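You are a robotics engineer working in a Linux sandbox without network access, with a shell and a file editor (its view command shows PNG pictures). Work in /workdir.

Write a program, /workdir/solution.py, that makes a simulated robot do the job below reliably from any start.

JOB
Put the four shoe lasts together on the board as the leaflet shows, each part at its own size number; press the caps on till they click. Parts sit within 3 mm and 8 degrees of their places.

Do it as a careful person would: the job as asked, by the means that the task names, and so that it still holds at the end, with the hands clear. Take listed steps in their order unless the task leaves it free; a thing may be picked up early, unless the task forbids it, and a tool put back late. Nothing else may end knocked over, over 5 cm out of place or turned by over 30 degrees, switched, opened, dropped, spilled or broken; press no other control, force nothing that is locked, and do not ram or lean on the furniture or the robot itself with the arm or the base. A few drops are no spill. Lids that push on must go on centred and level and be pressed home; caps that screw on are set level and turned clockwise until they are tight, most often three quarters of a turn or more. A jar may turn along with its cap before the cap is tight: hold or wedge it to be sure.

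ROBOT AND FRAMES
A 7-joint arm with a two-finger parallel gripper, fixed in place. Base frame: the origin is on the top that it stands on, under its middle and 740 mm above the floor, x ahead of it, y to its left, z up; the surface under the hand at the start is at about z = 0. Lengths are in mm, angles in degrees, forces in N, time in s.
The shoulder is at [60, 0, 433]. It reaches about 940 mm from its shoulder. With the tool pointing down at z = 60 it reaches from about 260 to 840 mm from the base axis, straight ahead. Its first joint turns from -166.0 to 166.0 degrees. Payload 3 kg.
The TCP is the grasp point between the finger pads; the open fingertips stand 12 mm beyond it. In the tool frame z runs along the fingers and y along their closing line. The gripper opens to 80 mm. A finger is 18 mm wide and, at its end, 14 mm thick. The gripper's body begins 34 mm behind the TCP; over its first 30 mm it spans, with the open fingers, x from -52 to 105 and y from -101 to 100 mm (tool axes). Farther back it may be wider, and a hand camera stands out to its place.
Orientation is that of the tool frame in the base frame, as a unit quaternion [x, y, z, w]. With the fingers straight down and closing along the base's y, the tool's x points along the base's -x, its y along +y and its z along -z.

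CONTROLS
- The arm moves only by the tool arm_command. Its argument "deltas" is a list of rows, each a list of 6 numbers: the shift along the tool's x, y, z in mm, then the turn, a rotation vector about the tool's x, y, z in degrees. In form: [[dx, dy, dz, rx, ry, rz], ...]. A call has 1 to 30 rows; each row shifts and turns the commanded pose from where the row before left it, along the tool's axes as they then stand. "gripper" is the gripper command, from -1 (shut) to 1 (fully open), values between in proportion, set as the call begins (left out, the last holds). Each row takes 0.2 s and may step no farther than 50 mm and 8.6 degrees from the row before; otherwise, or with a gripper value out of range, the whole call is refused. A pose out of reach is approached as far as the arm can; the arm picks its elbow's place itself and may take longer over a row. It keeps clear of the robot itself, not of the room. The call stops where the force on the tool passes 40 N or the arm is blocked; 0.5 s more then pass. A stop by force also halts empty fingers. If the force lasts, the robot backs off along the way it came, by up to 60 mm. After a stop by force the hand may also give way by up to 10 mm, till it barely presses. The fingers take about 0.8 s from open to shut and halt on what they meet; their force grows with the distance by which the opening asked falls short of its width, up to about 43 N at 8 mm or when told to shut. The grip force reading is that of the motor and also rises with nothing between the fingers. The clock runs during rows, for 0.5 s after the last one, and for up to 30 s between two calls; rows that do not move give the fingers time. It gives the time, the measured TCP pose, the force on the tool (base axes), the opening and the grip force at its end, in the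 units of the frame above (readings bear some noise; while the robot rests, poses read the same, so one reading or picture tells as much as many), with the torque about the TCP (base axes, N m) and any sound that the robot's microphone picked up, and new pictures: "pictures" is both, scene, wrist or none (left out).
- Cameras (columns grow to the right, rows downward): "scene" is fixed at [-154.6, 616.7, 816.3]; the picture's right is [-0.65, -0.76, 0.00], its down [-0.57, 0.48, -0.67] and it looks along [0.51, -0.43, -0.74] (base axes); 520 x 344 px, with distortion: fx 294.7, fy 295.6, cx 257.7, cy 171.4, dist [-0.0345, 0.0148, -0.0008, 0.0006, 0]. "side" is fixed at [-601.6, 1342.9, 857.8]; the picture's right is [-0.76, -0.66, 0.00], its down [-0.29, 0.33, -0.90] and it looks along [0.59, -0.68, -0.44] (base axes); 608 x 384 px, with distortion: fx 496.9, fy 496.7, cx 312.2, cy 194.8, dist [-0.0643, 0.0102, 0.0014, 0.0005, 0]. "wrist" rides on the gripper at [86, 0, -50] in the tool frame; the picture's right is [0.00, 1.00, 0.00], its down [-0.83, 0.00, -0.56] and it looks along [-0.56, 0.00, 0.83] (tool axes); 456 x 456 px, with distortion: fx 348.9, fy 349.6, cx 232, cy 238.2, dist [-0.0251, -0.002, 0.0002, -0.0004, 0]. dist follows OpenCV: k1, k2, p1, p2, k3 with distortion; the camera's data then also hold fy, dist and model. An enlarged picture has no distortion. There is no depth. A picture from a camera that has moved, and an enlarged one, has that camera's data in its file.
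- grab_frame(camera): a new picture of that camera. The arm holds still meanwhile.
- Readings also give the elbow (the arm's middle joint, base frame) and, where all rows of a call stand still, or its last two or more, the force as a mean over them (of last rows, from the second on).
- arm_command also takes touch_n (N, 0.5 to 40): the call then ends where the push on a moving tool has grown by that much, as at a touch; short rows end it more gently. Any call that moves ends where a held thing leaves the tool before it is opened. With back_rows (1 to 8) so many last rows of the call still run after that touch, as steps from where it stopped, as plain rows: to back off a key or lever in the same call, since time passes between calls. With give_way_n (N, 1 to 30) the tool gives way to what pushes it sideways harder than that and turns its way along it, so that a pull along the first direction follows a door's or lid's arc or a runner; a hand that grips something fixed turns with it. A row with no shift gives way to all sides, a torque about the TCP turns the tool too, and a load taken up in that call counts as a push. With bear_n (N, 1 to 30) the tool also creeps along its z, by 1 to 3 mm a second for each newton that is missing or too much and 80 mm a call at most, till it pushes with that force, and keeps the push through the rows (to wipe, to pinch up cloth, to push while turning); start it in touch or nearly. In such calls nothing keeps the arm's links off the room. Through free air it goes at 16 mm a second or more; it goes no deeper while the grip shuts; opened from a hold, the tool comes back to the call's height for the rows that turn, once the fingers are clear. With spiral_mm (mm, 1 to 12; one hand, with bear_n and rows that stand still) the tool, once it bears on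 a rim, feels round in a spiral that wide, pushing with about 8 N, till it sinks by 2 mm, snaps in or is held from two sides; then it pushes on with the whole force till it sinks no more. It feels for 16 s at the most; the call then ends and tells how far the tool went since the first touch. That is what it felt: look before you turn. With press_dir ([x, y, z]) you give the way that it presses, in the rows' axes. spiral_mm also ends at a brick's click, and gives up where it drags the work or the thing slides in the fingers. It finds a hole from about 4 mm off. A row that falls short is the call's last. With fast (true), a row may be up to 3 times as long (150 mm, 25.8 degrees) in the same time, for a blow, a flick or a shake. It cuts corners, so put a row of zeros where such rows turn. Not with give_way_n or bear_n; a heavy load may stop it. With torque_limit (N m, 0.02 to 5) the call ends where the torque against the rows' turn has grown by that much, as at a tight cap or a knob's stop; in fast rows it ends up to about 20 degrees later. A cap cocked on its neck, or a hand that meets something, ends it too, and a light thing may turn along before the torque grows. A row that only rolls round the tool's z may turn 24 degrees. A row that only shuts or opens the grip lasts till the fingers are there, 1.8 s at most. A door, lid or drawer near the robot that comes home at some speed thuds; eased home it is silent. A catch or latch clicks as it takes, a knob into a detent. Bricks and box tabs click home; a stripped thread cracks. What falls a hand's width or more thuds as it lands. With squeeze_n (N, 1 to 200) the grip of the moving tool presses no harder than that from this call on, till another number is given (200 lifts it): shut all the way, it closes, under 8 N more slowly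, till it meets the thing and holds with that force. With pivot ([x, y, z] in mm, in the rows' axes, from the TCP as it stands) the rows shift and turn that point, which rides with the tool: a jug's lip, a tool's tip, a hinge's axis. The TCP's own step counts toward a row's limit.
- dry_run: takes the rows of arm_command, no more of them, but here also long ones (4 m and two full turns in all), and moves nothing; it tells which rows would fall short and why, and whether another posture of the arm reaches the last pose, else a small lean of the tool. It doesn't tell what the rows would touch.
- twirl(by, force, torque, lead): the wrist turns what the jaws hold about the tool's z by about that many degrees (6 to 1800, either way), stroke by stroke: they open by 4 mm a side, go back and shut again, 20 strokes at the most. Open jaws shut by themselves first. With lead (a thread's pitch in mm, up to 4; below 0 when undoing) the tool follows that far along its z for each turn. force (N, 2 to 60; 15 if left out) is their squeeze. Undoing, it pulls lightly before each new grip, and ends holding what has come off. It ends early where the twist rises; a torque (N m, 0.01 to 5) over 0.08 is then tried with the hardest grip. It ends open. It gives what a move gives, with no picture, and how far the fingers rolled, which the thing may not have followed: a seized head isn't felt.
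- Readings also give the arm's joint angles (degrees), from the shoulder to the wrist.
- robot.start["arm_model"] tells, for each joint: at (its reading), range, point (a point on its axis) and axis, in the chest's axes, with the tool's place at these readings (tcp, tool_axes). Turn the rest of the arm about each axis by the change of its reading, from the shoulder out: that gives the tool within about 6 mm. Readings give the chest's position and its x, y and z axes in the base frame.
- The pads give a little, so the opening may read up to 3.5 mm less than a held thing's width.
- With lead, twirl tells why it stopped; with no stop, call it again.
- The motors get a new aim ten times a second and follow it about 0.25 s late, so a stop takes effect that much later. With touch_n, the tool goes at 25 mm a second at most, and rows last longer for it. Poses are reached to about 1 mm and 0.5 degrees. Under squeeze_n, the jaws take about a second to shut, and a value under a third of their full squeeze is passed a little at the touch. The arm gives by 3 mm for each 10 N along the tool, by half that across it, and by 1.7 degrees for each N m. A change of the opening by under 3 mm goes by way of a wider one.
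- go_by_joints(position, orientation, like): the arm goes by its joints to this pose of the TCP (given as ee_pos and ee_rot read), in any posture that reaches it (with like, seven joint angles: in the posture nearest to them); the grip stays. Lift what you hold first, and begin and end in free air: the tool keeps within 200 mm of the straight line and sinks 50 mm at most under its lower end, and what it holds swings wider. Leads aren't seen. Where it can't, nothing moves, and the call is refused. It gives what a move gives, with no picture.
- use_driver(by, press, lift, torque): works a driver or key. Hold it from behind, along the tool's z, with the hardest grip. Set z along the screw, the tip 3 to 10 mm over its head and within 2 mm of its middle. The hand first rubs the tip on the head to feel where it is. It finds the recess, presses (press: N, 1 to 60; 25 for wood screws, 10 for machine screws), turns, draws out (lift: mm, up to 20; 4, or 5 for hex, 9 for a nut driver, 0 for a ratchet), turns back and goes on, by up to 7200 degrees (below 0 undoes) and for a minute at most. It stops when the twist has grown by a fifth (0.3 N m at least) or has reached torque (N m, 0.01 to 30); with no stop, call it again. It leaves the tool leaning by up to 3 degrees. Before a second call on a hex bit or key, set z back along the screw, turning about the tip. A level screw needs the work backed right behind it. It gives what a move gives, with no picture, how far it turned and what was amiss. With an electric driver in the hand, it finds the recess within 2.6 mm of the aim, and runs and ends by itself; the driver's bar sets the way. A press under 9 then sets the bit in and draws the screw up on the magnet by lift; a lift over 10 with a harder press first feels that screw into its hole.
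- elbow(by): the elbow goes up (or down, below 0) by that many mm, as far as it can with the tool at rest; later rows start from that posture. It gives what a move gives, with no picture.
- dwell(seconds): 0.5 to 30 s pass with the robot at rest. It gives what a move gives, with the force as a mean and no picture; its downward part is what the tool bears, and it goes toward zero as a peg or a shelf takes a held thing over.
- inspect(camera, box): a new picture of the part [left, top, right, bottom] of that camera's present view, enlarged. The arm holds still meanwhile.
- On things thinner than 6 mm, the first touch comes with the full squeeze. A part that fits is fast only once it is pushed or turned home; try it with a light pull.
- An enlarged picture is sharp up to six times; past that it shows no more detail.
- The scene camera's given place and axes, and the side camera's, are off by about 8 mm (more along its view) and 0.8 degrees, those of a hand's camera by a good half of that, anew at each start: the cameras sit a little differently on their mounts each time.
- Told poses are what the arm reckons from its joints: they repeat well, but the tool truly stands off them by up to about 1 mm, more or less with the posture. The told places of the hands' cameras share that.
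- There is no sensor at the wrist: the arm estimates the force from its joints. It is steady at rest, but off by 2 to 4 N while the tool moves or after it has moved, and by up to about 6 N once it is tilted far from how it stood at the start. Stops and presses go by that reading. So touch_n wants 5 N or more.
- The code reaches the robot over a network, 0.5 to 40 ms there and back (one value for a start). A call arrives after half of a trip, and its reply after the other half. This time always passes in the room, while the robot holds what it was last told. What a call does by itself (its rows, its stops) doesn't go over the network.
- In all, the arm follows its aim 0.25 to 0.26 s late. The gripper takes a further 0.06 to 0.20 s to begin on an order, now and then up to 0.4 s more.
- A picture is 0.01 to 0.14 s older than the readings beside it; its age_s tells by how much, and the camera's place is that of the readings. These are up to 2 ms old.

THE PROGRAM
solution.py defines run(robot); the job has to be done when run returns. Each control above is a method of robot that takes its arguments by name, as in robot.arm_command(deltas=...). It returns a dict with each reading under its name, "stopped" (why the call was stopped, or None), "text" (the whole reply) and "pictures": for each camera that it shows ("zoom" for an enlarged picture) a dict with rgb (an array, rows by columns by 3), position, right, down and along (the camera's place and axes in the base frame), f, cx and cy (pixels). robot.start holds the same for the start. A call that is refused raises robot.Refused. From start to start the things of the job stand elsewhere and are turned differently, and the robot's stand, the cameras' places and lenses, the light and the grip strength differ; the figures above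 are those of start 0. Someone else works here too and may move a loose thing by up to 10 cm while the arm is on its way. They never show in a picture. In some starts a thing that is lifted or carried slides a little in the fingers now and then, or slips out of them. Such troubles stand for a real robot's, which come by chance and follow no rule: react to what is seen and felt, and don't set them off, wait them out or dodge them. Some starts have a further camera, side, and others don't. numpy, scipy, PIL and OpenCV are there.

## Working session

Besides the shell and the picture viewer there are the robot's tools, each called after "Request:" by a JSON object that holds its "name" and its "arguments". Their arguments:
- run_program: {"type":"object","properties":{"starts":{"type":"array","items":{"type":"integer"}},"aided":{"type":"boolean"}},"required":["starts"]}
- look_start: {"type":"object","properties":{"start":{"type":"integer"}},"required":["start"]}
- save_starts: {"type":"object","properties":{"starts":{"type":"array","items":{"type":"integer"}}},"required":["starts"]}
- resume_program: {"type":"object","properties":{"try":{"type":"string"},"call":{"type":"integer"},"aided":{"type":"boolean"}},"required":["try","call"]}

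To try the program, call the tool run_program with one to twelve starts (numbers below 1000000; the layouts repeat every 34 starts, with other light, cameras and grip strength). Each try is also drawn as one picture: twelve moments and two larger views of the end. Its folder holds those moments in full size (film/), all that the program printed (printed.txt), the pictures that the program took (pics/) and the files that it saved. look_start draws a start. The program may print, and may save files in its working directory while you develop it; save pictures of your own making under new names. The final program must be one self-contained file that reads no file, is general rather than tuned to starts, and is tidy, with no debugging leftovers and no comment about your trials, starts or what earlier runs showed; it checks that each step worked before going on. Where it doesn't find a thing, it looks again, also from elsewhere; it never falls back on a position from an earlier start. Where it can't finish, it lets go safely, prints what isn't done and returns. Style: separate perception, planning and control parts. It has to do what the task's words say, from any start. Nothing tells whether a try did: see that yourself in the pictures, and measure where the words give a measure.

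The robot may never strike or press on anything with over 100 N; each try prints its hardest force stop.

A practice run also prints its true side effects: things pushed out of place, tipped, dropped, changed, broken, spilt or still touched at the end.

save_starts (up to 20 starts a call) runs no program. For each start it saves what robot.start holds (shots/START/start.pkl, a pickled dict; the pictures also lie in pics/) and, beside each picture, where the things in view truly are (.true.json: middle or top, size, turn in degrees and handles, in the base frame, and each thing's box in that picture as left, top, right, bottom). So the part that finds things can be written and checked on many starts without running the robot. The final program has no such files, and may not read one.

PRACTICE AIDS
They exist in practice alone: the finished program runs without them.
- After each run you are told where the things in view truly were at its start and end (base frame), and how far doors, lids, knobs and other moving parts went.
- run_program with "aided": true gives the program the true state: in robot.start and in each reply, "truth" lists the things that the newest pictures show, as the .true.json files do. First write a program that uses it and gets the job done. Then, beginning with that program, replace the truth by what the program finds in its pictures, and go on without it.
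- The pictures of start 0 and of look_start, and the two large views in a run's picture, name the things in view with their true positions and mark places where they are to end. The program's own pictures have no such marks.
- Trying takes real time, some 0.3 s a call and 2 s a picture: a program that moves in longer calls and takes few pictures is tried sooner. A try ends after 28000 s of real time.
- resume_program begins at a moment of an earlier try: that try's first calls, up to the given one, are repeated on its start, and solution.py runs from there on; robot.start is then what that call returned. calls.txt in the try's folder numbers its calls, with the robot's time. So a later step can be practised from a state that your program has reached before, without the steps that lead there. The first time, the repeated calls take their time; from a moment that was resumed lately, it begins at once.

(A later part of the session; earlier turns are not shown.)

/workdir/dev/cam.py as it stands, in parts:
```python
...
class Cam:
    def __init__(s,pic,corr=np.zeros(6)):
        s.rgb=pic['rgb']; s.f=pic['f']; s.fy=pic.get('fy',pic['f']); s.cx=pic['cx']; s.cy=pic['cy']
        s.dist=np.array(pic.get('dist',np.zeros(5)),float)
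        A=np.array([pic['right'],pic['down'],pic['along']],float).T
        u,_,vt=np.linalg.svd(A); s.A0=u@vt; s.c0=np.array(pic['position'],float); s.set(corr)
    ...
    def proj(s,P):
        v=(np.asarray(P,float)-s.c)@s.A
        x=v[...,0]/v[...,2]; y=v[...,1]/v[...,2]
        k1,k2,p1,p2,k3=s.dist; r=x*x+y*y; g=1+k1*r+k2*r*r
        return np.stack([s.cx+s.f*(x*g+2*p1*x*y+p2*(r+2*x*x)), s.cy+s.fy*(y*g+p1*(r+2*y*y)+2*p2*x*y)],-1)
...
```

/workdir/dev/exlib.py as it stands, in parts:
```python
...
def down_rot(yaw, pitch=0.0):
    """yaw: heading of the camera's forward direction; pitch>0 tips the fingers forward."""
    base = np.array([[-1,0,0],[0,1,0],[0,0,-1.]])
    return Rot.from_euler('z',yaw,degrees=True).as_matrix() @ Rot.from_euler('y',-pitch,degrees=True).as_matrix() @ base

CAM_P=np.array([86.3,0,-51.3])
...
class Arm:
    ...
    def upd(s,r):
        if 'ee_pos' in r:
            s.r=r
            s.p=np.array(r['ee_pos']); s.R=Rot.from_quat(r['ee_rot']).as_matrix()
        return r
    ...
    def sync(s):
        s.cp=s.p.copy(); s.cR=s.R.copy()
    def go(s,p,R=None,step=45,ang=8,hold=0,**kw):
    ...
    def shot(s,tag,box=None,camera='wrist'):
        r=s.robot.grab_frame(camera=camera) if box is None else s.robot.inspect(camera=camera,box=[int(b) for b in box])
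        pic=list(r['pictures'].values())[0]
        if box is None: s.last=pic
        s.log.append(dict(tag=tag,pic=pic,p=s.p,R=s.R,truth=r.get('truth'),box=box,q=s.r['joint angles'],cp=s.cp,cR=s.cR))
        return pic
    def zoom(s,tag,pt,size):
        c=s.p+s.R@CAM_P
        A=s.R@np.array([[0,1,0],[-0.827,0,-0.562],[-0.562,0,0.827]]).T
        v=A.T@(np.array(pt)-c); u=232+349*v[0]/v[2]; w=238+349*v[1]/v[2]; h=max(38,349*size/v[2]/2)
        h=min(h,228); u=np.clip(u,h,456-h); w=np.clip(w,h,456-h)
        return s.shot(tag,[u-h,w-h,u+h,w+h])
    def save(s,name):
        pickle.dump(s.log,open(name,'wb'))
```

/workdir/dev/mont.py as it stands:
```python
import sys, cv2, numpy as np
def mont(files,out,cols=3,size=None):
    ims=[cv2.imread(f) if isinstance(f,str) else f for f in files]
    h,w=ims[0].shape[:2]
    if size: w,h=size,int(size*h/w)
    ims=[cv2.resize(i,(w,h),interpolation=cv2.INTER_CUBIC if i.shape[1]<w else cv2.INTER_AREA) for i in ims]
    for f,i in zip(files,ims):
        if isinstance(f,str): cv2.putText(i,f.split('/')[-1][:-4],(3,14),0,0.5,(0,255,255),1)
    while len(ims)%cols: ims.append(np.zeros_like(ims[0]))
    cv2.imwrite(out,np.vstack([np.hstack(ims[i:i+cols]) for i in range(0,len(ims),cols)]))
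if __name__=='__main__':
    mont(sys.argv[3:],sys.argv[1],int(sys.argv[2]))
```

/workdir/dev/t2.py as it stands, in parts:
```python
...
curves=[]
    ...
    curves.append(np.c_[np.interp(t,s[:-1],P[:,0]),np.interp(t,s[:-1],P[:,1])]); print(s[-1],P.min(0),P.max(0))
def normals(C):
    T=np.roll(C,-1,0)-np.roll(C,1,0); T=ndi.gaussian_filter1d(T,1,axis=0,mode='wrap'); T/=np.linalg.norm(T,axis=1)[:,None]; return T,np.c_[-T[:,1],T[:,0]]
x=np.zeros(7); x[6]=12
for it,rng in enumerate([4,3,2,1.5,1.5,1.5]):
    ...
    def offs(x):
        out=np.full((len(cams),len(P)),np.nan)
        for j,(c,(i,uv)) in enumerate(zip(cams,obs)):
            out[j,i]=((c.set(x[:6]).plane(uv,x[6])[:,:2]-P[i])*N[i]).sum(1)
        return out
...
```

```bash
cd /workdir; python3 - <<'E'
import re
s=open('dev/t2.py').read()
s=s.replace("def normals(C):","curves[3]=(curves[2]-[365,128])*[21/23,50/53]+[365-1,128+95.5]\ndef normals(C):")
s=s.replace("x=np.zeros(7); x[6]=12","x=np.r_[np.zeros(6),12,0,0]\nfor c in cams: c.cx0,c.cy0=c.cx,c.cy")
s=s.replace("            out[j,i]=","            c.cx=c.cx0+x[7]; c.cy=c.cy0+x[8]\n            out[j,i]=")
open('dev/t2.py','w').write(s)
E
python3 dev/t2.py 2>/dev/null
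```

```text
420.90320065712814 [251.54602645 -89.5       ] [437.70424754 -29.50007753]
391.97158843378975 [259.59421002   7.5       ] [431.85001583  64.49690819]
362.8744308004402 [267.55936799 104.26561045] [426.12402876 158.5       ]
1393.278859290225 [ 190. -130.] [469.5 289.5]
[ 1.328  0.554 10.51   0.288 -0.334  0.065 15.261 -0.46  -0.457] 0.22153906581457297 13391
[ 1.243  0.371 10.684  0.273 -0.322  0.077 15.049 -0.461 -0.475] 0.1762016975737799 13804
[ 1.241  0.375 10.689  0.273 -0.322  0.078 15.045 -0.461 -0.474] 0.1750395263416699 13886
[ 1.24   0.376 10.678  0.273 -0.322  0.077 15.049 -0.462 -0.473] 0.1754473421546103 13935
[ 1.239  0.379 10.684  0.273 -0.321  0.078 15.047 -0.462 -0.473] 0.17536065993702843 13931
[ 1.241  0.377 10.675  0.273 -0.322  0.077 15.051 -0.461 -0.474] 0.1754200195887479 13933
board 638 [-0.07 -0.14] 0.111 [-30.1, -20.0, 36.8, 153.5, 13.4, 69.9, -5.4]
bz 356 [-0.1  -0.28] 0.045 [-30.1, -20.0, 36.8, 153.5, 13.4, 69.9, -5.4]
bz 268 [-0.07 -0.22] 0.043 [-30.1, -20.0, 36.8, 153.5, 13.4, 69.9, -5.4]
board 551 [-0.06 -0.08] 0.072 [-29.4, -13.1, 39.0, 163.6, 14.6, 46.9, -4.4]
bz 394 [-0.07 -0.07] 0.042 [-29.4, -13.1, 39.0, 163.6, 14.6, 46.9, -4.4]
bz 295 [-0.01 -0.11] 0.035 [-29.4, -13.1, 39.0, 163.6, 14.6, 46.9, -4.4]
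board 623 [0.16 0.33] 0.099 [-19.3, -33.5, 32.0, 166.0, 6.1, 58.8, -43.1]
bz 388 [0.15 0.31] 0.052 [-19.3, -33.5, 32.0, 166.0, 6.1, 58.8, -43.1]
bz 280 [0.1  0.29] 0.052 [-19.3, -33.5, 32.0, 166.0, 6.1, 58.8, -43.1]
board 597 [0.03 0.02] 0.136 [-14.3, -35.0, 19.9, 172.8, -4.4, 41.0, -84.5]
bz 439 [0.04 0.01] 0.07 [-14.3, -35.0, 19.9, 172.8, -4.4, 41.0, -84.5]
bz 320 [0.04 0.04] 0.05 [-14.3, -35.0, 19.9, 172.8, -4.4, 41.0, -84.5]
board 632 [-0.01  0.01] 0.103 [-6.0, -28.9, 8.7, 172.2, -14.1, 27.2, -120.9]
bz 419 [0.04 0.  ] 0.05 [-6.0, -28.9, 8.7, 172.2, -14.1, 27.2, -120.9]
bz 291 [0.02 0.03] 0.05 [-6.0, -28.9, 8.7, 172.2, -14.1, 27.2, -120.9]
board 629 [-0.12 -0.06] 0.124 [21.9, -40.3, -22.2, 173.8, -32.7, 28.3, -150.9]
bz 359 [-0.09 -0.1 ] 0.049 [21.9, -40.3, -22.2, 173.8, -32.7, 28.3, -150.9]
bz 294 [-0.07 -0.15] 0.055 [21.9, -40.3, -22.2, 173.8, -32.7, 28.3, -150.9]
board 628 [-0.   -0.15] 0.113 [14.7, -28.7, 9.7, 163.8, -26.1, 59.2, -50.8]
bz 366 [ 0.01 -0.12] 0.045 [14.7, -28.7, 9.7, 163.8, -26.1, 59.2, -50.8]
bz 265 [-0.02 -0.23] 0.05 [14.7, -28.7, 9.7, 163.8, -26.1, 59.2, -50.8]
board 635 [ 0.18 -0.01] 0.119 [0.5, -16.3, 4.9, 147.3, 3.7, 78.1, 3.1]
bz 356 [0.2  0.01] 0.046 [0.5, -16.3, 4.9, 147.3, 3.7, 78.1, 3.1]
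bz 268 [ 0.17 -0.  ] 0.042 [0.5, -16.3, 4.9, 147.3, 3.7, 78.1, 3.1]
board 640 [ 0.06 -0.05] 0.077 [-2.0, -30.2, 7.7, 166.8, 21.7, 57.9, 35.5]
bz 363 [ 0.1  -0.03] 0.051 [-2.0, -30.2, 7.7, 166.8, 21.7, 57.9, 35.5]
bz 265 [ 0.09 -0.03] 0.041 [-2.0, -30.2, 7.7, 166.8, 21.7, 57.9, 35.5]
board 640 [-0.14  0.18] 0.12 [-2.7, -32.6, 19.6, 170.6, 37.0, 43.0, 76.5]
bz 377 [-0.14  0.16] 0.059 [-2.7, -32.6, 19.6, 170.6, 37.0, 43.0, 76.5]
bz 317 [-0.14  0.25] 0.07 [-2.7, -32.6, 19.6, 170.6, 37.0, 43.0, 76.5]
peg 154 [ 0.13 -0.05] 0.05 [-1.7, 19.6, 0.7, 159.1, -3.7, 1.3, 2.7]
peg 182 [0.13 0.2 ] 0.041 [-4.7, 26.5, 4.1, 136.9, -3.5, 40.8, 2.6]
peg 206 [-0.13  0.27] 0.08 [-24.1, 21.7, 12.1, 159.0, -25.0, -2.3, -47.8]
peg 283 [-0.17 -0.29] 0.181 [-72.2, 30.4, 46.0, 153.9, -32.8, 14.1, -86.4]
peg 215 [ 0.09 -0.08] 0.227 [12.7, 36.3, 11.8, 125.4, 137.3, -32.6, -28.3]
[253.44484839 -85.91304292] [433.58584657 -26.70521069] [180.14099818  59.20783223]
[261.33144896   7.58462057] [428.08712186  63.81494592] [166.75567291  56.23032534]
[269.28920626 101.15710989] [422.63032584 154.25084704] [153.34111957  53.09373715]
[277.13028445 194.76607958] [417.36689252 244.97886135] [140.23660807  50.21278177]
```

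```bash
cd /workdir; sed -i "s/s.cx=pic\['cx'\]; s.cy=pic\['cy'\]/s.cx=pic['cx']-.5; s.cy=pic['cy']-.5/" dev/cam.py; cat > dev/t3.py <<'E'
import sys; sys.path.insert(0,'dev')
from cam import *
from scipy.optimize import least_squares
x,curves=pickle.load(open('dev/board0.pkl','rb'))
L=pickle.load(open('runs/005_start0/ex2.pkl','rb'))
B=[l for l in L if l['tag'] in('board','bz','peg')]
sizes=[27,25,23,21]
J=[]
for c,s in zip(curves,sizes):
    Ln=s*20/3; xe=c[:,0].max()
    # heel centre line
    m=(c[:,0]>xe-0.25*Ln)&(c[:,0]<xe-0.04*Ln); 
    cc=c[m]; up=cc[cc[:,1]>cc[:,1].mean()]; lo=cc[cc[:,1]<=cc[:,1].mean()]
    t=np.linspace(xe-0.23*Ln,xe-0.06*Ln,8); up=up[np.argsort(up[:,0])]; lo=lo[np.argsort(lo[:,0])]
    mid=(np.interp(t,*up.T)+np.interp(t,*lo.T))/2
    print(s,'joint x',xe-0.4*Ln, c[:,0].min()+0.6*Ln,'mid',np.round(mid,2))
    J.append([xe-0.4*Ln,mid[4:].mean()])
J=np.array(J); print(np.diff(J,axis=0))
d=J[0]-J[3]; Yb=d/np.linalg.norm(d); Xb=np.array([Yb[1],-Yb[0]]); O=J.mean(0); print(O,Xb,Yb,np.degrees(np.arctan2(Xb[1],Xb[0])))
for c,s,j in zip(curves,sizes,J):
    Ln=s*20/3
    q=np.c_[(c-O)@Xb,(c-O)@Yb]; q[:,1]-=(s-24)/2*(np.linalg.norm(d)/3)
    u=q[:,0]/Ln+0.4; i0=u.argmin(); q=np.roll(q,-i0,0); u=np.roll(u,-i0); i1=u.argmax()
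    t=np.array([0.01,.03,.06,.1,.15,.2,.25,.3,.35,.4,.45,.5,.55,.6,.65,.7,.75,.8,.85,.9,.94,.97,.99])
    a=np.interp(t,u[:i1+1],q[:i1+1,1]); b=np.interp(t,u[i1:][::-1],q[i1:,1][::-1])
    print(s,u.min(),u.max()); print(' half',np.round(abs(a-b)/2/(50.1+1.5*(s-21))*2,3)); print(' mid',np.round((a+b)/2,2))
pickle.dump((x,O,Xb,Yb),open('dev/board0b.pkl','wb'))
# ortho of peg tops at different heights
def bo(c,X0,X1,Y0,Y1,z,res):
    X,Y=np.meshgrid(np.arange(X0,X1,res),np.arange(Y0,Y1,res),indexing='ij')
    P=np.dstack([O+X[...,None]*Xb+Y[...,None]*Yb,np.full_like(X,z)])
    uv=c.proj(P).astype(np.float32); return cv2.remap(c.rgb,uv[...,0],uv[...,1],cv2.INTER_CUBIC)
PV=[Cam(l['pic'],x[:6]) for l in L if l['tag']=='peg']
rows=[]
for z in [31,33,35]:
    r=[]
    for c in PV:
        im=bo(c,-60,-25,46.8-15,46.8+15,z,0.1)
        for k in range(0,350,50): im[k,::4]=255
        for k in range(0,300,50): im[::4,k]=255
        r.append(im)
    rows.append(np.hstack(r))
cv2.imwrite('pics/a.png',np.vstack(rows)[...,::-1])
E
python3 dev/t3.py
```

```text
27 joint x 361.58584657467856 361.4448483920725 mid [-57.45 -57.45 -57.42 -57.38 -57.42 -57.47 -57.4  -57.43]
25 joint x 361.4204551980383 361.33144895580307 mid [34.62 34.67 34.68 34.7  34.67 34.61 34.67 34.65]
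23 joint x 361.2969925042436 361.2892062640398 mid [126.66 126.66 126.67 126.72 126.71 126.72 126.74 126.74]
21 joint x 361.3668925189008 361.1302844476364 mid [218.73 218.74 218.77 218.79 218.81 218.82 218.88 218.83]
[[-1.65391377e-01  9.20829801e+01]
 [-1.23462694e-01  9.20743720e+01]
 [ 6.99000147e-02  9.21060760e+01]]
[361.4175467   80.69661653] [-9.99999686e-01 -7.92555093e-04] [ 7.92555093e-04 -9.99999686e-01] -179.95458993337263
27 -0.000334522462504927 1.0004320917549485
 half [0.238 0.419 0.558 0.653 0.723 0.753 0.768 0.775 0.783 0.798 0.829 0.871
 0.913 0.949 0.98  0.993 0.979 0.941 0.878 0.762 0.616 0.454 0.263]
 mid [ 0.1   0.1   0.03  0.06 -0.02  0.05  0.07 -0.02  0.01  0.12  0.06  0.05
 -0.03 -0.26 -0.67 -1.11 -1.8  -2.57 -3.47 -4.38 -5.29 -6.14 -6.62]
25 0.0002002588933848748 1.0007031467288343
 half [0.249 0.423 0.56  0.657 0.722 0.753 0.766 0.773 0.783 0.799 0.83  0.873
 0.915 0.95  0.979 0.991 0.98  0.938 0.878 0.764 0.618 0.454 0.266]
 mid [ 0.13  0.    0.04  0.06 -0.01  0.01  0.08  0.09  0.09  0.1   0.08  0.08
 -0.03 -0.28 -0.6  -0.99 -1.69 -2.46 -3.39 -4.33 -5.26 -6.14 -6.57]
23 0.0005468465857329519 1.0005690692121596
 half [0.242 0.422 0.559 0.651 0.722 0.75  0.767 0.776 0.783 0.796 0.827 0.87
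 0.913 0.948 0.978 0.992 0.977 0.939 0.877 0.762 0.615 0.457 0.274]
 mid [ 0.01  0.01  0.04  0.06  0.05  0.1   0.1   0.04  0.06  0.08  0.08  0.1
  0.04 -0.24 -0.58 -1.   -1.6  -2.4  -3.23 -4.2  -5.21 -6.11 -6.47]
21 -0.000425405153184677 1.001231937375517
 half [0.247 0.422 0.562 0.655 0.724 0.754 0.767 0.775 0.784 0.799 0.831 0.875
 0.916 0.952 0.981 0.993 0.978 0.94  0.877 0.764 0.619 0.462 0.278]
 mid [-0.09 -0.01  0.03  0.03  0.06  0.09  0.09  0.12  0.05  0.09  0.13  0.06
 -0.   -0.18 -0.56 -1.05 -1.67 -2.43 -3.25 -4.18 -5.18 -5.85 -6.51]
```

View /workdir/pics/a.png

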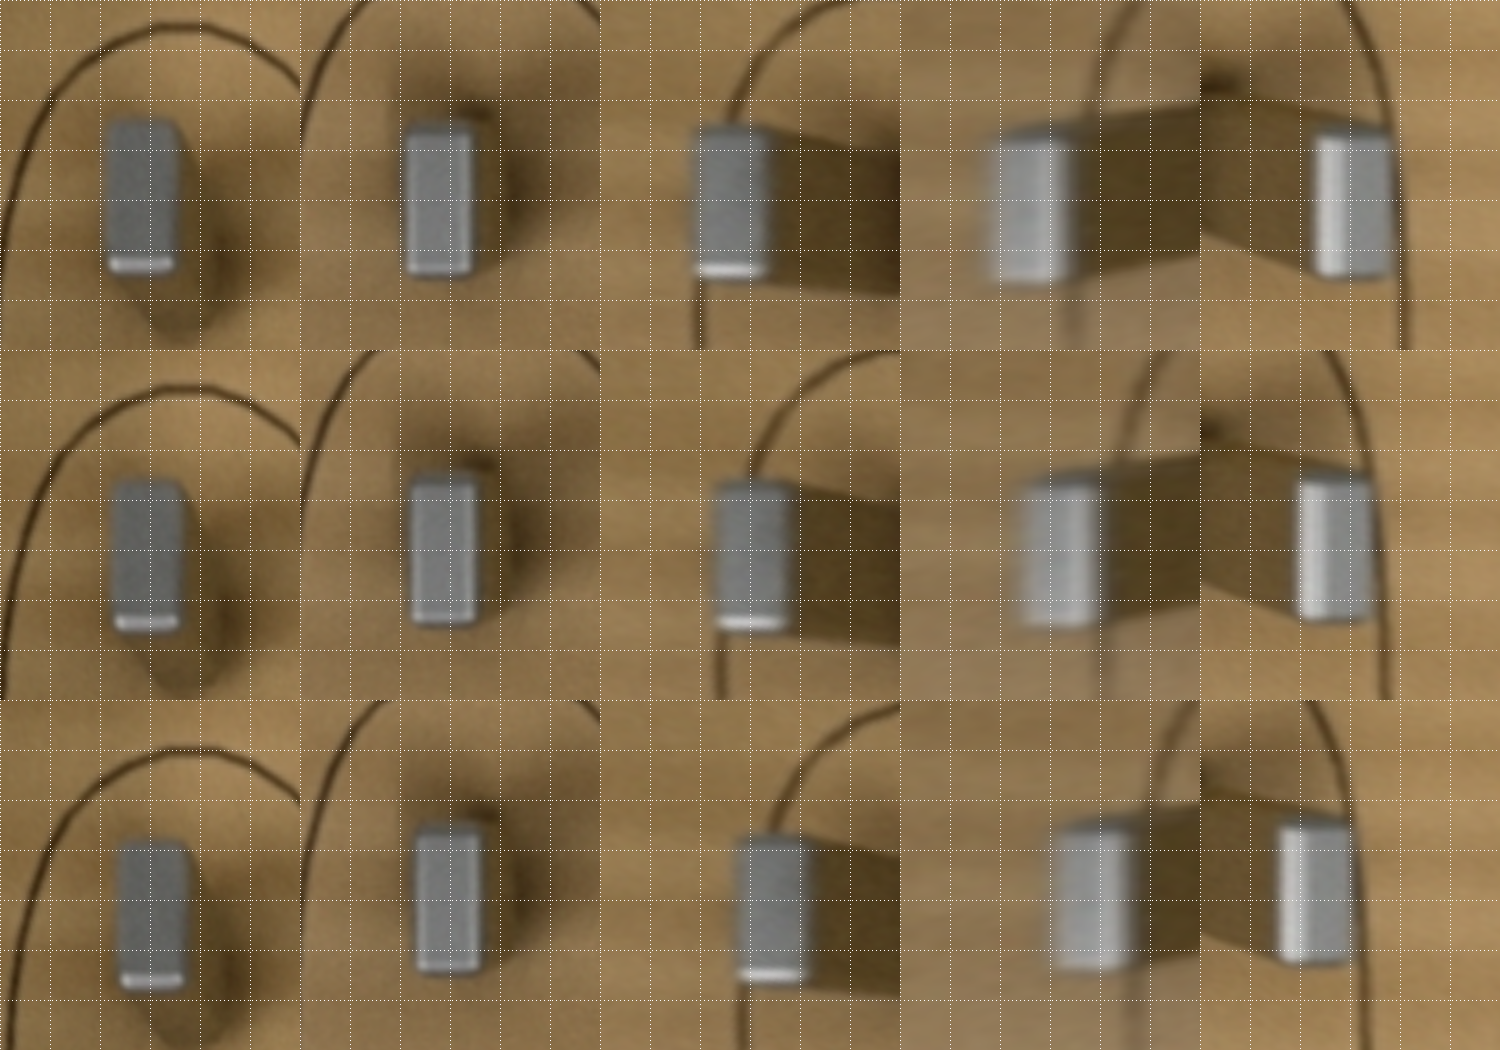

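```bash
cd /workdir; cat > dev/ex3.py <<'E'
def view(target,dist,yaw,off,pitch=0):
    R=down_rot(yaw,pitch)
    h=np.array([np.cos(np.radians(yaw)),np.sin(np.radians(yaw)),0])
    d=h*np.sin(np.radians(off))+np.array([0,0,-np.cos(np.radians(off))])
    return np.array(target,float)-d*dist-R@CAM_P,R
def run(robot):
    a=Arm(robot)
    a.go([450,-200,250],down_rot(0)); a.go([430,38,200],down_rot(0))
    for y in [-57,35,127,219]:
        xx=361.4+{-57:43.2,35:40,127:36.8,219:33.6}[y]
        a.go(*view([xx,y,30],150,0,14),hold=2); a.zoom('pegz',[xx,y,30],45)
        a.go(*view([xx,y,30],150,0,56),hold=2); a.zoom('pegz',[xx,y,30],45)
        if y==127:
            a.go(*view([xx,y,30],150,80,56),hold=2); a.zoom('pegz',[xx,y,30],45)
            a.go(*view([xx,y,30],150,80,14),hold=2); a.zoom('pegz',[xx,y,30],45)
            a.go(*view([xx,y,30],150,0,14))
    for tag,c,az,sz in [('fore',[297,326,25],54,125),('heel',[85,460,32],87,105)]:
        a.go(*view(c,230,az,20))
        for rel in [-50,-100]: a.go(*view(c,230,az+rel,20))
        for rel in range(-100,201,30):
            a.go(*view(c,200,az+rel,57),hold=2); a.zoom(tag,c,sz)
        for rel in range(200,-101,-60):
            a.go(*view(c,220,az+rel,22),hold=2); a.zoom(tag,c,sz)
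        a.go(*view(c,230,az,20))
        a.go(*view(c,220,az,0,-20),hold=2); a.zoom(tag,c,sz)
        if tag=='heel':
            a.zoom('heeltop',[85,460,58],70)
        a.go(*view(c,230,az,20))
    # grasp heel 23
    R=down_rot(58)
    a.go([85,460,140],R); a.shot('pre')
    a.go([85,460,35],R,step=20); a.shot('pre')
    a.go([85,460,35],R,hold=5,gripper=-1)
    a.shot('held')
    a.go([85,460,200],R,step=30); a.shot('held')
    cam=robot.start['pictures']['scene']
    z=-np.array(cam['along']); p=np.array(cam['position'])-z*330
    y=np.array(cam['right']); x=np.cross(y,z)
    for sg in (1,-1):
        q=Rot.from_matrix(np.c_[sg*x,sg*y,z]).as_quat()
        try:
            a.upd(robot.go_by_joints(position=list(p),orientation=list(q))); a.sync(); print(a.r['text']); break
        except robot.Refused as e: print('refused',e)
    a.shot('under',camera='scene'); a.shot('underz',[258-43,172-43,258+43,172+43],camera='scene')
    a.go(a.cp,a.cR@Rot.from_euler('x',25,degrees=True).as_matrix()); a.shot('underz',[258-53,172-53,258+53,172+53],camera='scene')
    a.go(a.cp,a.cR@Rot.from_euler('x',-25,degrees=True).as_matrix()@Rot.from_euler('y',25,degrees=True).as_matrix()); a.shot('underz',[258-53,172-53,258+53,172+53],camera='scene')
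    a.save('ex3.pkl')
E
cat dev/exlib.py dev/ex3.py > solution.py
```

```text
(no output)
```

Request:
{"name": "run_program", "arguments": {"starts": [0], "aided": true}}

```text
start 0: the program ran to its end; ended at 129 s after 122 calls; force stops 0; side effects: ls heel23 is still touched; picture: runs/006_start0/film.png
truly, at the start (base frame, mm): heel block middle [416.0, -269.0, 30.0], turned -24.0 degrees; last forepart middle [297.0, 326.0, 25.0], turned 175.0 degrees; heel block middle [85.0, 460.0, 32.0], turned -32.0 degrees; last forepart middle [404.0, -376.0, 27.0], turned 5.0 degrees; heel block middle [301.0, -373.0, 33.0], turned 92.0 degrees; last forepart middle [492.0, 475.0, 28.0], turned 70.0 degrees; heel block middle [469.0, 338.0, 35.0], turned -80.0 degrees; last forepart middle [280.0, -186.0, 30.0], turned 102.0 degrees; size cap middle [323.0, 552.0, 6.0], turned -30.0 degrees; size cap middle [603.0, -262.0, 6.0], turned 25.0 degrees; size cap middle [337.0, -262.0, 6.0], turned 104.0 degrees; size cap middle [72.0, 278.0, 6.0], turned 44.0 degrees
truly, at the end (base frame, mm): heel block middle [416.0, -269.0, 30.0], turned -24.0 degrees; last forepart middle [297.0, 326.0, 25.0], turned 175.0 degrees; heel block middle [14.0, 475.0, 572.0], turned -130.0 degrees; last forepart middle [404.0, -376.0, 27.0], turned 5.0 degrees; heel block middle [301.0, -373.0, 33.0], turned 92.0 degrees; last forepart middle [492.0, 475.0, 28.0], turned 70.0 degrees; heel block middle [469.0, 338.0, 35.0], turned -80.0 degrees; last forepart middle [280.0, -186.0, 30.0], turned 102.0 degrees; size cap middle [323.0, 552.0, 6.0], turned -30.0 degrees; size cap middle [337.0, -262.0, 6.0], turned 104.0 degrees; size cap middle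 [72.0, 278.0, 6.0], turned 44.0 degrees
 [-1.0, 0.7, -2.2] w 79.9 j [17.5, 33.8, 62.3, 140.9, -56.8, 35.9, -161.0] t 95.4
go [ 82.3 457.2 184.7] err [-0.9  0.8 -1.3] [0.11 0.05 0.18] F [0.5, 1.0, -0.6] w 79.9 j [26.7, 26.5, 54.2, 142.0, -46.4, 29.9, -107.1] t 97.9
go [ 81.2 460.9 184.7] err [-1.6  0.9 -1.2] [-0.13 -0.1   0.14] F [0.0, -0.4, -1.4] w 79.9 j [38.1, 21.4, 44.3, 142.4, -35.2, 26.3, -54.3] t 100.5
go [ 83.9 463.7 184.7] err [-0.6  0.8 -1.5] [-0.05  0.32  0.09] F [0.2, -0.4, -1.3] w 79.9 j [49.5, 18.3, 33.7, 142.9, -24.9, 23.8, -2.2] t 103.0
go [ 87.7 462.8 184.7] err [-1.6  0.2 -1.3] [-0.05  0.11  0.03] F [0.0, 0.8, -2.0] w 79.9 j [60.9, 16.1, 23.2, 143.6, -16.3, 22.4, 51.4] t 105.5
go [ 88.8 459.1 184.7] err [-1.4  0.4 -1.2] [-0.11  0.01  0.03] F [-1.2, 0.9, -0.2] w 79.9 j [72.2, 14.6, 12.9, 144.6, -8.8, 21.5, 105.9] t 108.1
go [ 85.4 467.6 196.8] err [-1.4  0.4 -1.5] [-0.25 -0.07  0.25] F [-1.0, 0.1, -1.5] w 79.9 j [53.1, 15.7, 31.1, 142.7, -19.6, 25.2, 14.0] t 111.2
go [ 88.3 523.5 174.3] err [-0.6  0.6 -2. ] [0.04 0.24 0.16] F [-0.4, 0.4, -2.3] w 79.9 j [59.1, 33.5, 28.7, 115.5, -18.6, 56.6, 12.6] t 112.8
go [ 85.4 467.6 196.8] err [-0.9  0.8 -1.4] [-0.   -0.16  0.08] F [-1.5, 1.3, 0.2] w 79.9 j [52.8, 15.8, 31.3, 142.7, -20.0, 25.0, 14.3] t 113.9
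go [ 85 460 140] err [-1.6  0.3 -1.3] [-0.31  0.09 -0.  ] F [-1.6, -0.1, 0.1] w 79.9 j [64.5, 23.5, 18.2, 142.0, -24.7, 17.3, 47.1] t 115.2
go [ 85 460  35] err [-1.1 -0.1 -1.6] [-0.31  0.09  0.15] F [0.2, 0.5, 0.6] w 79.9 j [76.0, 41.3, 5.0, 134.1, -32.8, 6.0, 54.3] t 117.0
go [ 85 460  35] err [-1.2  0.2 -1.6] [ 0.11 -0.2   0.15] F [0.2, 0.9, -0.7] w 38.1 j [76.9, 41.3, 4.1, 134.2, -33.0, 5.3, 54.8] t 119.1
go [ 85 460 200] err [-1.1  0.1 -1.3] [-0.04 -0.16  0.15] F [-0.4, 0.0, -3.6] w 38.1 j [58.6, 13.3, 26.2, 144.7, -14.8, 24.1, 39.7] t 120.9
refused it found no way there; nothing moved
time: 125.8
ee_pos: [14.1, 474.2, 570.8]
ee_rot: [-0.122, -0.338, -0.32, 0.877]
contact_force: [-2.1, -3.1, -6.6]
wrist_torque: [0.02, 0.31, -0.04]
width: 38.1
gripper_force: 42.7
joint angles: [-26.5, 19.5, 103.0, 152.2, 123.5, 105.3, 21.2]
elbow: [174.0, 32.9, 737.0]
chest position: [-0.0, 0.1, 433.0]
chest axes: [[1.0, 0.0, 0.0], [0.0, 1.0, 0.0], [0.0, 0.0, 1.0]]
go [ 14.1 474.2 570.8] err [-0.3 -0.4  0.2] [ 0.12  0.24 -0.03] F [-0.2, -1.7, -5.2] w 38.1 j [3.1, 20.5, 70.4, 135.7, 97.1, 114.5, 20.0] t 127.1
go [ 14.1 474.2 570.8] err [0.2 0.1 0.2] [-0.1   0.05 -0.16] F [-0.7, -3.6, -7.1] w 38.1 j [11.2, 38.7, 70.8, 143.6, 114.5, 121.5, 5.1] t 128.7
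```

```bash
cd /workdir; R=$(ls -d runs/* | tail -1); cut -c1-200 $R/printed.txt; F=$(ls $R/pics/*.png | tail -n +4); echo "$F" | wc -l;  python3 dev/mont.py pics/a.png 4 $(echo "$F" | head -12);  python3 dev/mont.py pics/b.png 4 $(echo "$F" | tail -n +13 | head -16); python3 dev/mont.py pics/c.png 4 $(echo "$F" | tail -n +29 | head -16);  python3 dev/mont.py pics/d.png 4 $(echo "$F" | tail -n +45 | head -16)
```

```text
go [ 450 -200  250] err [ 0.4  0.  -0.2] [-0.23  0.11  0.  ] F [-1.7, 0.3, -1.0] w 79.9 j [-42.0, 0.8, 14.8, 149.1, -0.8, 30.1, -26.5] t 1.8
go [430  38 200] err [-0.3  0.4  0. ] [-0.11  0.    0.11] F [-0.3, -0.5, 0.5] w 79.9 j [-24.2, 1.1, 29.6, 161.2, -2.1, 17.8, 7.4] t 3.6
go [454.6 -57.  124.2] err [-0.2  0.3 -0.2] [0.   0.   0.11] F [-1.1, 0.1, -1.7] w 79.9 j [-26.9, 20.7, 12.1, 152.2, -29.9, 8.6, 14.0] t 5.2
go [366.5 -57.   62.6] err [ 0.2 -0.4 -0.5] [0.   0.   0.11] F [0.5, 0.3, -0.3] w 79.9 j [-1.8, 32.4, -16.4, 160.0, -37.8, -14.3, 21.1] t 6.7
go [451.4  35.  124.2] err [ 0.1 -0.1 -0.7] [0.   0.   0.11] F [-1.4, 0.9, -1.8] w 79.9 j [-11.9, 20.2, 10.6, 153.3, -28.6, 7.7, 26.3] t 8.4
go [363.3  35.   62.6] err [ 0.1 -0.7 -0.9] [0.   0.   0.11] F [-0.7, 1.5, 0.4] w 79.9 j [15.6, 32.4, -15.8, 161.4, -33.5, -15.3, 34.6] t 10.0
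go [448.2 127.  124.2] err [-0.2 -0.1 -0.4] [0.   0.   0.11] F [-2.1, -0.1, -1.4] w 79.9 j [1.4, 21.2, 11.1, 150.9, -26.0, 9.1, 37.4] t 11.7
go [360.1 127.   62.6] err [-0.1 -0.1 -1.1] [0.   0.   0.11] F [0.0, 0.5, 0.1] w 79.9 j [27.9, 31.8, -11.5, 158.8, -30.8, -11.8, 48.3] t 13.3
go [391.6  89.5  62.6] err [-0.3 -0.4 -1. ] [ 0.    0.   -0.14] F [-2.3, 2.4, -0.7] w 79.9 j [12.5, 33.2, -10.6, 148.9, -73.9, -6.0, -2.4] t 16.4
go [406.9 176.3 124.2] err [-0.3 -0.5 -0.2] [ 0.    0.   -0.14] F [-0.9, 0.1, -0.1] w 79.9 j [-5.1, 22.0, 21.9, 151.9, -47.2, 11.0, -18.0] t 17.9
go [448.2 127.  124.2] err [-0.1 -0.3 -0.9] [-0.11  0.11  0.  ] F [-1.1, 0.8, -1.0] w 79.9 j [4.2, 21.1, 9.0, 151.1, -22.1, 8.7, 34.5] t 20.9
go [445.  219.  124.2] err [ 0.1  0.3 -1. ] [-0.11  0.11  0.23] F [-1.2, -1.4, -0.3] w 79.9 j [15.4, 23.8, 10.4, 145.0, -20.0, 12.4, 44.3] t 22.4
go [356.9 219.   62.6] err [-0.9  0.3 -1.2] [-0.11  0.11  0.11] F [-0.2, 0.6, -0.9] w 79.9 j [35.2, 31.9, -4.0, 152.9, -24.2, -5.1, 55.9] t 24.0
go [301.5 332.2 189.8] err [ 0.1  0.5 -0.5] [0.   0.   0.26] F [-0.7, -0.4, -1.1] w 79.9 j [13.8, 10.0, 36.5, 153.5, -18.1, 19.4, 12.8] t 25.9
go [304.6 326.5 189.8] err [-0.3  0.6 -1. ] [0.23 0.12 0.01] F [-1.0, 1.6, -0.5] w 79.9 j [22.2, 8.7, 28.3, 154.3, -12.6, 18.4, 58.3] t 27.8
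go [302.3 320.5 189.8] err [-0.7  0.3 -0.9] [ 0.04  0.11 -0.31] F [-1.7, 0.9, 0.3] w 79.9 j [29.8, 7.3, 21.3, 155.5, -8.2, 18.0, 105.1] t 29.8
go [240.4 384.6  82.6] err [-0.8 -0.3 -0.8] [ 0.04  0.11 -0.16] F [0.4, -0.6, -2.0] w 79.9 j [62.7, 29.7, 1.0, 146.4, -5.3, 4.0, 115.0] t 31.5
go [218.7 348.4  82.6] err [-0.8 -0.  -0.5] [0.15 0.21 0.13] F [0.1, 1.6, -0.9] w 79.9 j [63.1, 27.7, 0.0, 153.3, -10.7, -1.1, 89.6] t 33.2
go [218.  306.3  82.6] err [-0.5  0.4 -0.8] [ 0.21  0.14 -0.33] F [-1.2, 2.4, -0.4] w 79.9 j [61.9, 26.7, -5.0, 158.5, -25.2, -5.7, 68.8] t 35.0
go [238.4 269.4  82.6] err [-0.8  0.5 -0.6] [ 0.17  0.19 -0.06] F [-1.5, 2.3, -1.5] w 79.9 j [59.7, 27.0, -12.2, 160.0, -41.1, -8.6, 45.6] t 36.7
go [274.6 247.7  82.6] err [-1.   0.4 -0.7] [ 0.16 -0.02 -0.01] F [0.1, 1.3, -1.2] w 79.9 j [50.6, 27.8, -13.2, 156.6, -57.9, -7.3, 22.5] t 38.5
go [316.7 247.   82.6] err [-0.5  0.3 -0.6] [-0.14 -0.18 -0.03] F [-2.6, 0.5, -2.1] w 79.9 j [29.1, 28.3, 2.0, 151.1, -64.8, 1.3, -8.5] t 40.2
go [353.6 267.4  82.6] err [-1.4  0.4 -0.7] [ 0.17 -0.2  -0.16] F [-1.6, -0.1, -0.8] w 79.9 j [14.8, 31.3, 15.5, 145.3, -62.4, 8.9, -43.7] t 41.9
go [375.3 303.6  82.6] err [-1.4  0.  -0.8] [-0.23  0.03  0.02] F [-1.3, -0.7, -1.0] w 79.9 j [8.1, 35.8, 25.4, 138.7, -61.0, 16.8, -75.0] t 43.7
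go [376.  345.7  82.6] err [-0.3  0.2 -0.4] [ 0.01 -0.11  0.25] F [-1.0, -0.4, -2.0] w 79.9 j [6.2, 40.4, 32.0, 133.1, -62.5, 22.8, -102.0] t 45.4
go [355.6 382.6  82.6] err [-1.4  0.5 -1.2] [-0.21 -0.09  0.05] F [0.4, -0.4, -1.2] w 79.9 j [6.8, 44.2, 36.9, 130.0, -65.4, 27.6, -126.2] t 47.2
go [319.4 404.3  82.6] err [-0.3  0.2 -0.5] [-0.02 -0.16 -0.1 ] F [0.8, -0.2, -1.2] w 79.9 j [7.7, 46.1, 40.6, 130.0, -69.6, 30.2, -148.8] t 48.9
go [295.9 322.3 177.7] err [-0.9  0.3 -0.8] [-0.11 -0.23 -0.26] F [-0.6, 1.4, -1.1] w 79.9 j [-18.5, 24.3, 62.1, 151.6, -54.5, 26.8, -161.2] t 50.5
go [293.2 325.1 177.7] err [-0.7  0.5 -1.2] [-0.14  0.21 -0.11] F [0.2, -0.2, -0.6] w 79.9 j [-7.5, 17.9, 53.4, 152.8, -41.9, 21.6, -109.6] t 53.0
go [294.3 328.8 177.7] err [-1.3  0.6 -0.7] [-0.17  0.2   0.2 ] F [-0.8, 0.5, -1.7] w 79.9 j [5.4, 13.9, 42.9, 153.5, -30.5, 18.9, -57.6] t 55.5
go [298.1 329.7 177.7] err [-1.  -0.1 -0.3] [-0.16  0.02  0.06] F [-0.6, 1.6, -1.0] w 79.9 j [17.9, 11.7, 31.9, 153.8, -21.2, 17.4, -4.5] t 58.1
go [300.8 326.9 177.7] err [-0.6  0.6 -1.2] [-0.11 -0.01  0.01] F [-1.7, 1.9, 0.1] w 79.9 j [29.7, 10.5, 21.1, 154.3, -13.9, 16.4, 49.9] t 60.6
go [299.7 323.2 177.7] err [-0.8  0.1 -0.5] [ 0.11 -0.04 -0.05] F [-1.2, 0.8, -0.8] w 79.9 j [40.5, 9.3, 11.5, 155.3, -7.1, 15.6, 104.8] t 63.2
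go [301.5 332.2 189.8] err [-1.1  0.4 -1.4] [-0.15  0.05  0.  ] F [-1.4, 0.8, -2.5] w 79.9 j [23.5, 9.0, 27.9, 153.7, -13.1, 18.9, 9.6] t 66.3
go [334.4 377.4 167.3] err [-0.8  0.3 -1. ] [-0.02  0.04  0.12] F [-1.3, -0.1, -0.9] w 79.9 j [27.9, 25.9, 25.4, 128.1, -14.8, 49.6, 10.6] t 67.8
go [301.5 332.2 189.8] err [-1.4  0.6 -1. ] [ 0.   0.  -0.1] F [0.0, 1.0, -1.6] w 79.9 j [23.4, 9.0, 28.0, 153.8, -13.3, 18.7, 9.8] t 69.1
go [ 85.4 467.6 196.8] err [-1.8  0.7 -0.6] [-0.16  0.   -0.08] F [0.2, -0.9, 0.0] w 79.9 j [45.6, 17.3, 38.1, 142.3, -24.5, 26.2, 17.7] t 70.8
go [ 91.1 464.6 196.8] err [-1.1  0.7 -1.2] [-0.15  0.07 -0.02] F [-1.5, 1.4, -1.3] w 79.9 j [54.4, 15.0, 29.3, 143.3, -17.5, 24.7, 61.9] t 72.7
go [ 92.4 458.3 196.8] err [-1.4  0.2 -1.3] [ 0.13  0.1  -0.1 ] F [-1.2, 1.5, -1.5] w 79.9 j [63.2, 13.1, 21.0, 145.0, -11.9, 23.0, 107.7] t 74.7
go [  5.7 478.3  89.6] err [-1.   0.8 -0.9] [-0.1   0.13  0.03] F [0.3, -0.1, -2.2] w 79.9 j [92.5, 32.3, 2.8, 136.3, -7.0, 11.5, 114.8] t 76.4
go [  7.1 436.2  89.6] err [-0.8  1.  -1.3] [0.   0.   0.14] F [-0.4, 2.2, -2.0] w 79.9 j [92.4, 29.6, 2.4, 143.9, -10.8, 6.7, 88.1] t 78.1
go [ 29.5 400.4  89.6] err [-0.9  0.8 -1. ] [ 0.11  0.05 -0.08] F [0.3, 2.2, -1.2] w 79.9 j [86.3, 27.6, 2.8, 149.7, -24.5, 3.0, 66.3] t 79.9
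go [ 66.7 380.7  89.6] err [-1.3  0.5 -1.1] [ 0.07 -0.09  0.25] F [-1.4, 1.3, -1.3] w 79.9 j [78.5, 27.0, 2.1, 151.7, -39.4, 1.6, 42.6] t 81.6
go [108.8 382.1  89.6] err [-1.5  0.7 -0.9] [-0.07 -0.09  0.09] F [-1.6, 0.7, -1.4] w 79.9 j [64.8, 27.8, 7.7, 149.4, -50.2, 4.8, 14.6] t 83.3
go [144.6 404.5  89.6] err [-1.3  0.7 -0.9] [-0.15 -0.06 -0.07] F [-2.2, 0.0, -1.2] w 79.9 j [50.7, 30.7, 17.2, 144.1, -54.1, 10.8, -17.8] t 85.1
go [164.3 441.7  89.6] err [-1.3  0.5 -1.2] [ 0.2  -0.25  0.03] F [-1.5, 0.6, -1.0] w 79.9 j [42.2, 35.5, 25.4, 137.0, -56.1, 17.6, -48.9] t 86.8
go [162.9 483.8  89.6] err [-1.8  0.3 -1.1] [ 0.1   0.13 -0.09] F [1.1, 0.3, -1.5] w 79.9 j [37.9, 41.3, 32.6, 129.4, -57.3, 24.8, -78.6] t 88.6
go [140.5 519.6  89.6] err [-1.1  0.5 -1.1] [-0.11 -0.05  0.03] F [-0.1, 0.0, -0.5] w 79.9 j [37.5, 46.8, 38.1, 123.0, -59.6, 31.5, -105.7] t 90.3
go [103.3 539.3  89.6] err [-1.   0.6 -1.5] [-0.27 -0.21 -0.07] F [-1.1, 0.1, -1.0] w 79.9 j [38.8, 50.9, 42.2, 119.5, -62.9, 36.1, -130.5] t 92.1
go [ 61.2 537.9  89.6] err [-1.4  0.2 -1.6] [0.16 0.02 0.25] F [0.6, -0.3, -1.0] w 79.9 j [39.6, 53.2, 45.6, 119.9, -67.4, 38.1, -154.1] t 93.8
go [ 86.1 456.3 184.7] err [-1.   0.8 -0.7] [0.23 0.12 0.25] F [-1.0, 0.7, -2.2] w 79.9 j [17.5, 33.8, 62.3, 140.9, -56.8, 35.9, -161.0] t 95.4
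go [ 82.3 457.2 184.7] err [-0.9  0.8 -1.3] [0.11 0.05 0.18] F [0.5, 1.0, -0.6] w 79.9 j [26.7, 26.5, 54.2, 142.0, -46.4, 29.9, -107.1] t 97.9
go [ 81.2 460.9 184.7] err [-1.6  0.9 -1.2] [-0.13 -0.1   0.14] F [0.0, -0.4, -1.4] w 79.9 j [38.1, 21.4, 44.3, 142.4, -35.2, 26.3, -54.3] t 100.5
go [ 83.9 463.7 184.7] err [-0.6  0.8 -1.5] [-0.05  0.32  0.09] F [0.2, -0.4, -1.3] w 79.9 j [49.5, 18.3, 33.7, 142.9, -24.9, 23.8, -2.2] t 103.0
go [ 87.7 462.8 184.7] err [-1.6  0.2 -1.3] [-0.05  0.11  0.03] F [0.0, 0.8, -2.0] w 79.9 j [60.9, 16.1, 23.2, 143.6, -16.3, 22.4, 51.4] t 105.5
go [ 88.8 459.1 184.7] err [-1.4  0.4 -1.2] [-0.11  0.01  0.03] F [-1.2, 0.9, -0.2] w 79.9 j [72.2, 14.6, 12.9, 144.6, -8.8, 21.5, 105.9] t 108.1
go [ 85.4 467.6 196.8] err [-1.4  0.4 -1.5] [-0.25 -0.07  0.25] F [-1.0, 0.1, -1.5] w 79.9 j [53.1, 15.7, 31.1, 142.7, -19.6, 25.2, 14.0] t 111.2
go [ 88.3 523.5 174.3] err [-0.6  0.6 -2. ] [0.04 0.24 0.16] F [-0.4, 0.4, -2.3] w 79.9 j [59.1, 33.5, 28.7, 115.5, -18.6, 56.6, 12.6] t 112.8
go [ 85.4 467.6 196.8] err [-0.9  0.8 -1.4] [-0.   -0.16  0.08] F [-1.5, 1.3, 0.2] w 79.9 j [52.8, 15.8, 31.3, 142.7, -20.0, 25.0, 14.3] t 113.9
go [ 85 460 140] err [-1.6  0.3 -1.3] [-0.31  0.09 -0.  ] F [-1.6, -0.1, 0.1] w 79.9 j [64.5, 23.5, 18.2, 142.0, -24.7, 17.3, 47.1] t 115.2
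go [ 85 460  35] err [-1.1 -0.1 -1.6] [-0.31  0.09  0.15] F [0.2, 0.5, 0.6] w 79.9 j [76.0, 41.3, 5.0, 134.1, -32.8, 6.0, 54.3] t 117.0
go [ 85 460  35] err [-1.2  0.2 -1.6] [ 0.11 -0.2   0.15] F [0.2, 0.9, -0.7] w 38.1 j [76.9, 41.3, 4.1, 134.2, -33.0, 5.3, 54.8] t 119.1
go [ 85 460 200] err [-1.1  0.1 -1.3] [-0.04 -0.16  0.15] F [-0.4, 0.0, -3.6] w 38.1 j [58.6, 13.3, 26.2, 144.7, -14.8, 24.1, 39.7] t 120.9
refused it found no way there; nothing moved
time: 125.8
ee_pos: [14.1, 474.2, 570.8]
ee_rot: [-0.122, -0.338, -0.32, 0.877]
contact_force: [-2.1, -3.1, -6.6]
wrist_torque: [0.02, 0.31, -0.04]
width: 38.1
gripper_force: 42.7
joint angles: [-26.5, 19.5, 103.0, 152.2, 123.5, 105.3, 21.2]
elbow: [174.0, 32.9, 737.0]
chest position: [-0.0, 0.1, 433.0]
chest axes: [[1.0, 0.0, 0.0], [0.0, 1.0, 0.0], [0.0, 0.0, 1.0]]
go [ 14.1 474.2 570.8] err [-0.3 -0.4  0.2] [ 0.12  0.24 -0.03] F [-0.2, -1.7, -5.2] w 38.1 j [3.1, 20.5, 70.4, 135.7, 97.1, 114.5, 20.0] t 127.1
go [ 14.1 474.2 570.8] err [0.2 0.1 0.2] [-0.1   0.05 -0.16] F [-0.7, -3.6, -7.1] w 38.1 j [11.2, 38.7, 70.8, 143.6, 114.5, 121.5, 5.1] t 128.7
55
```

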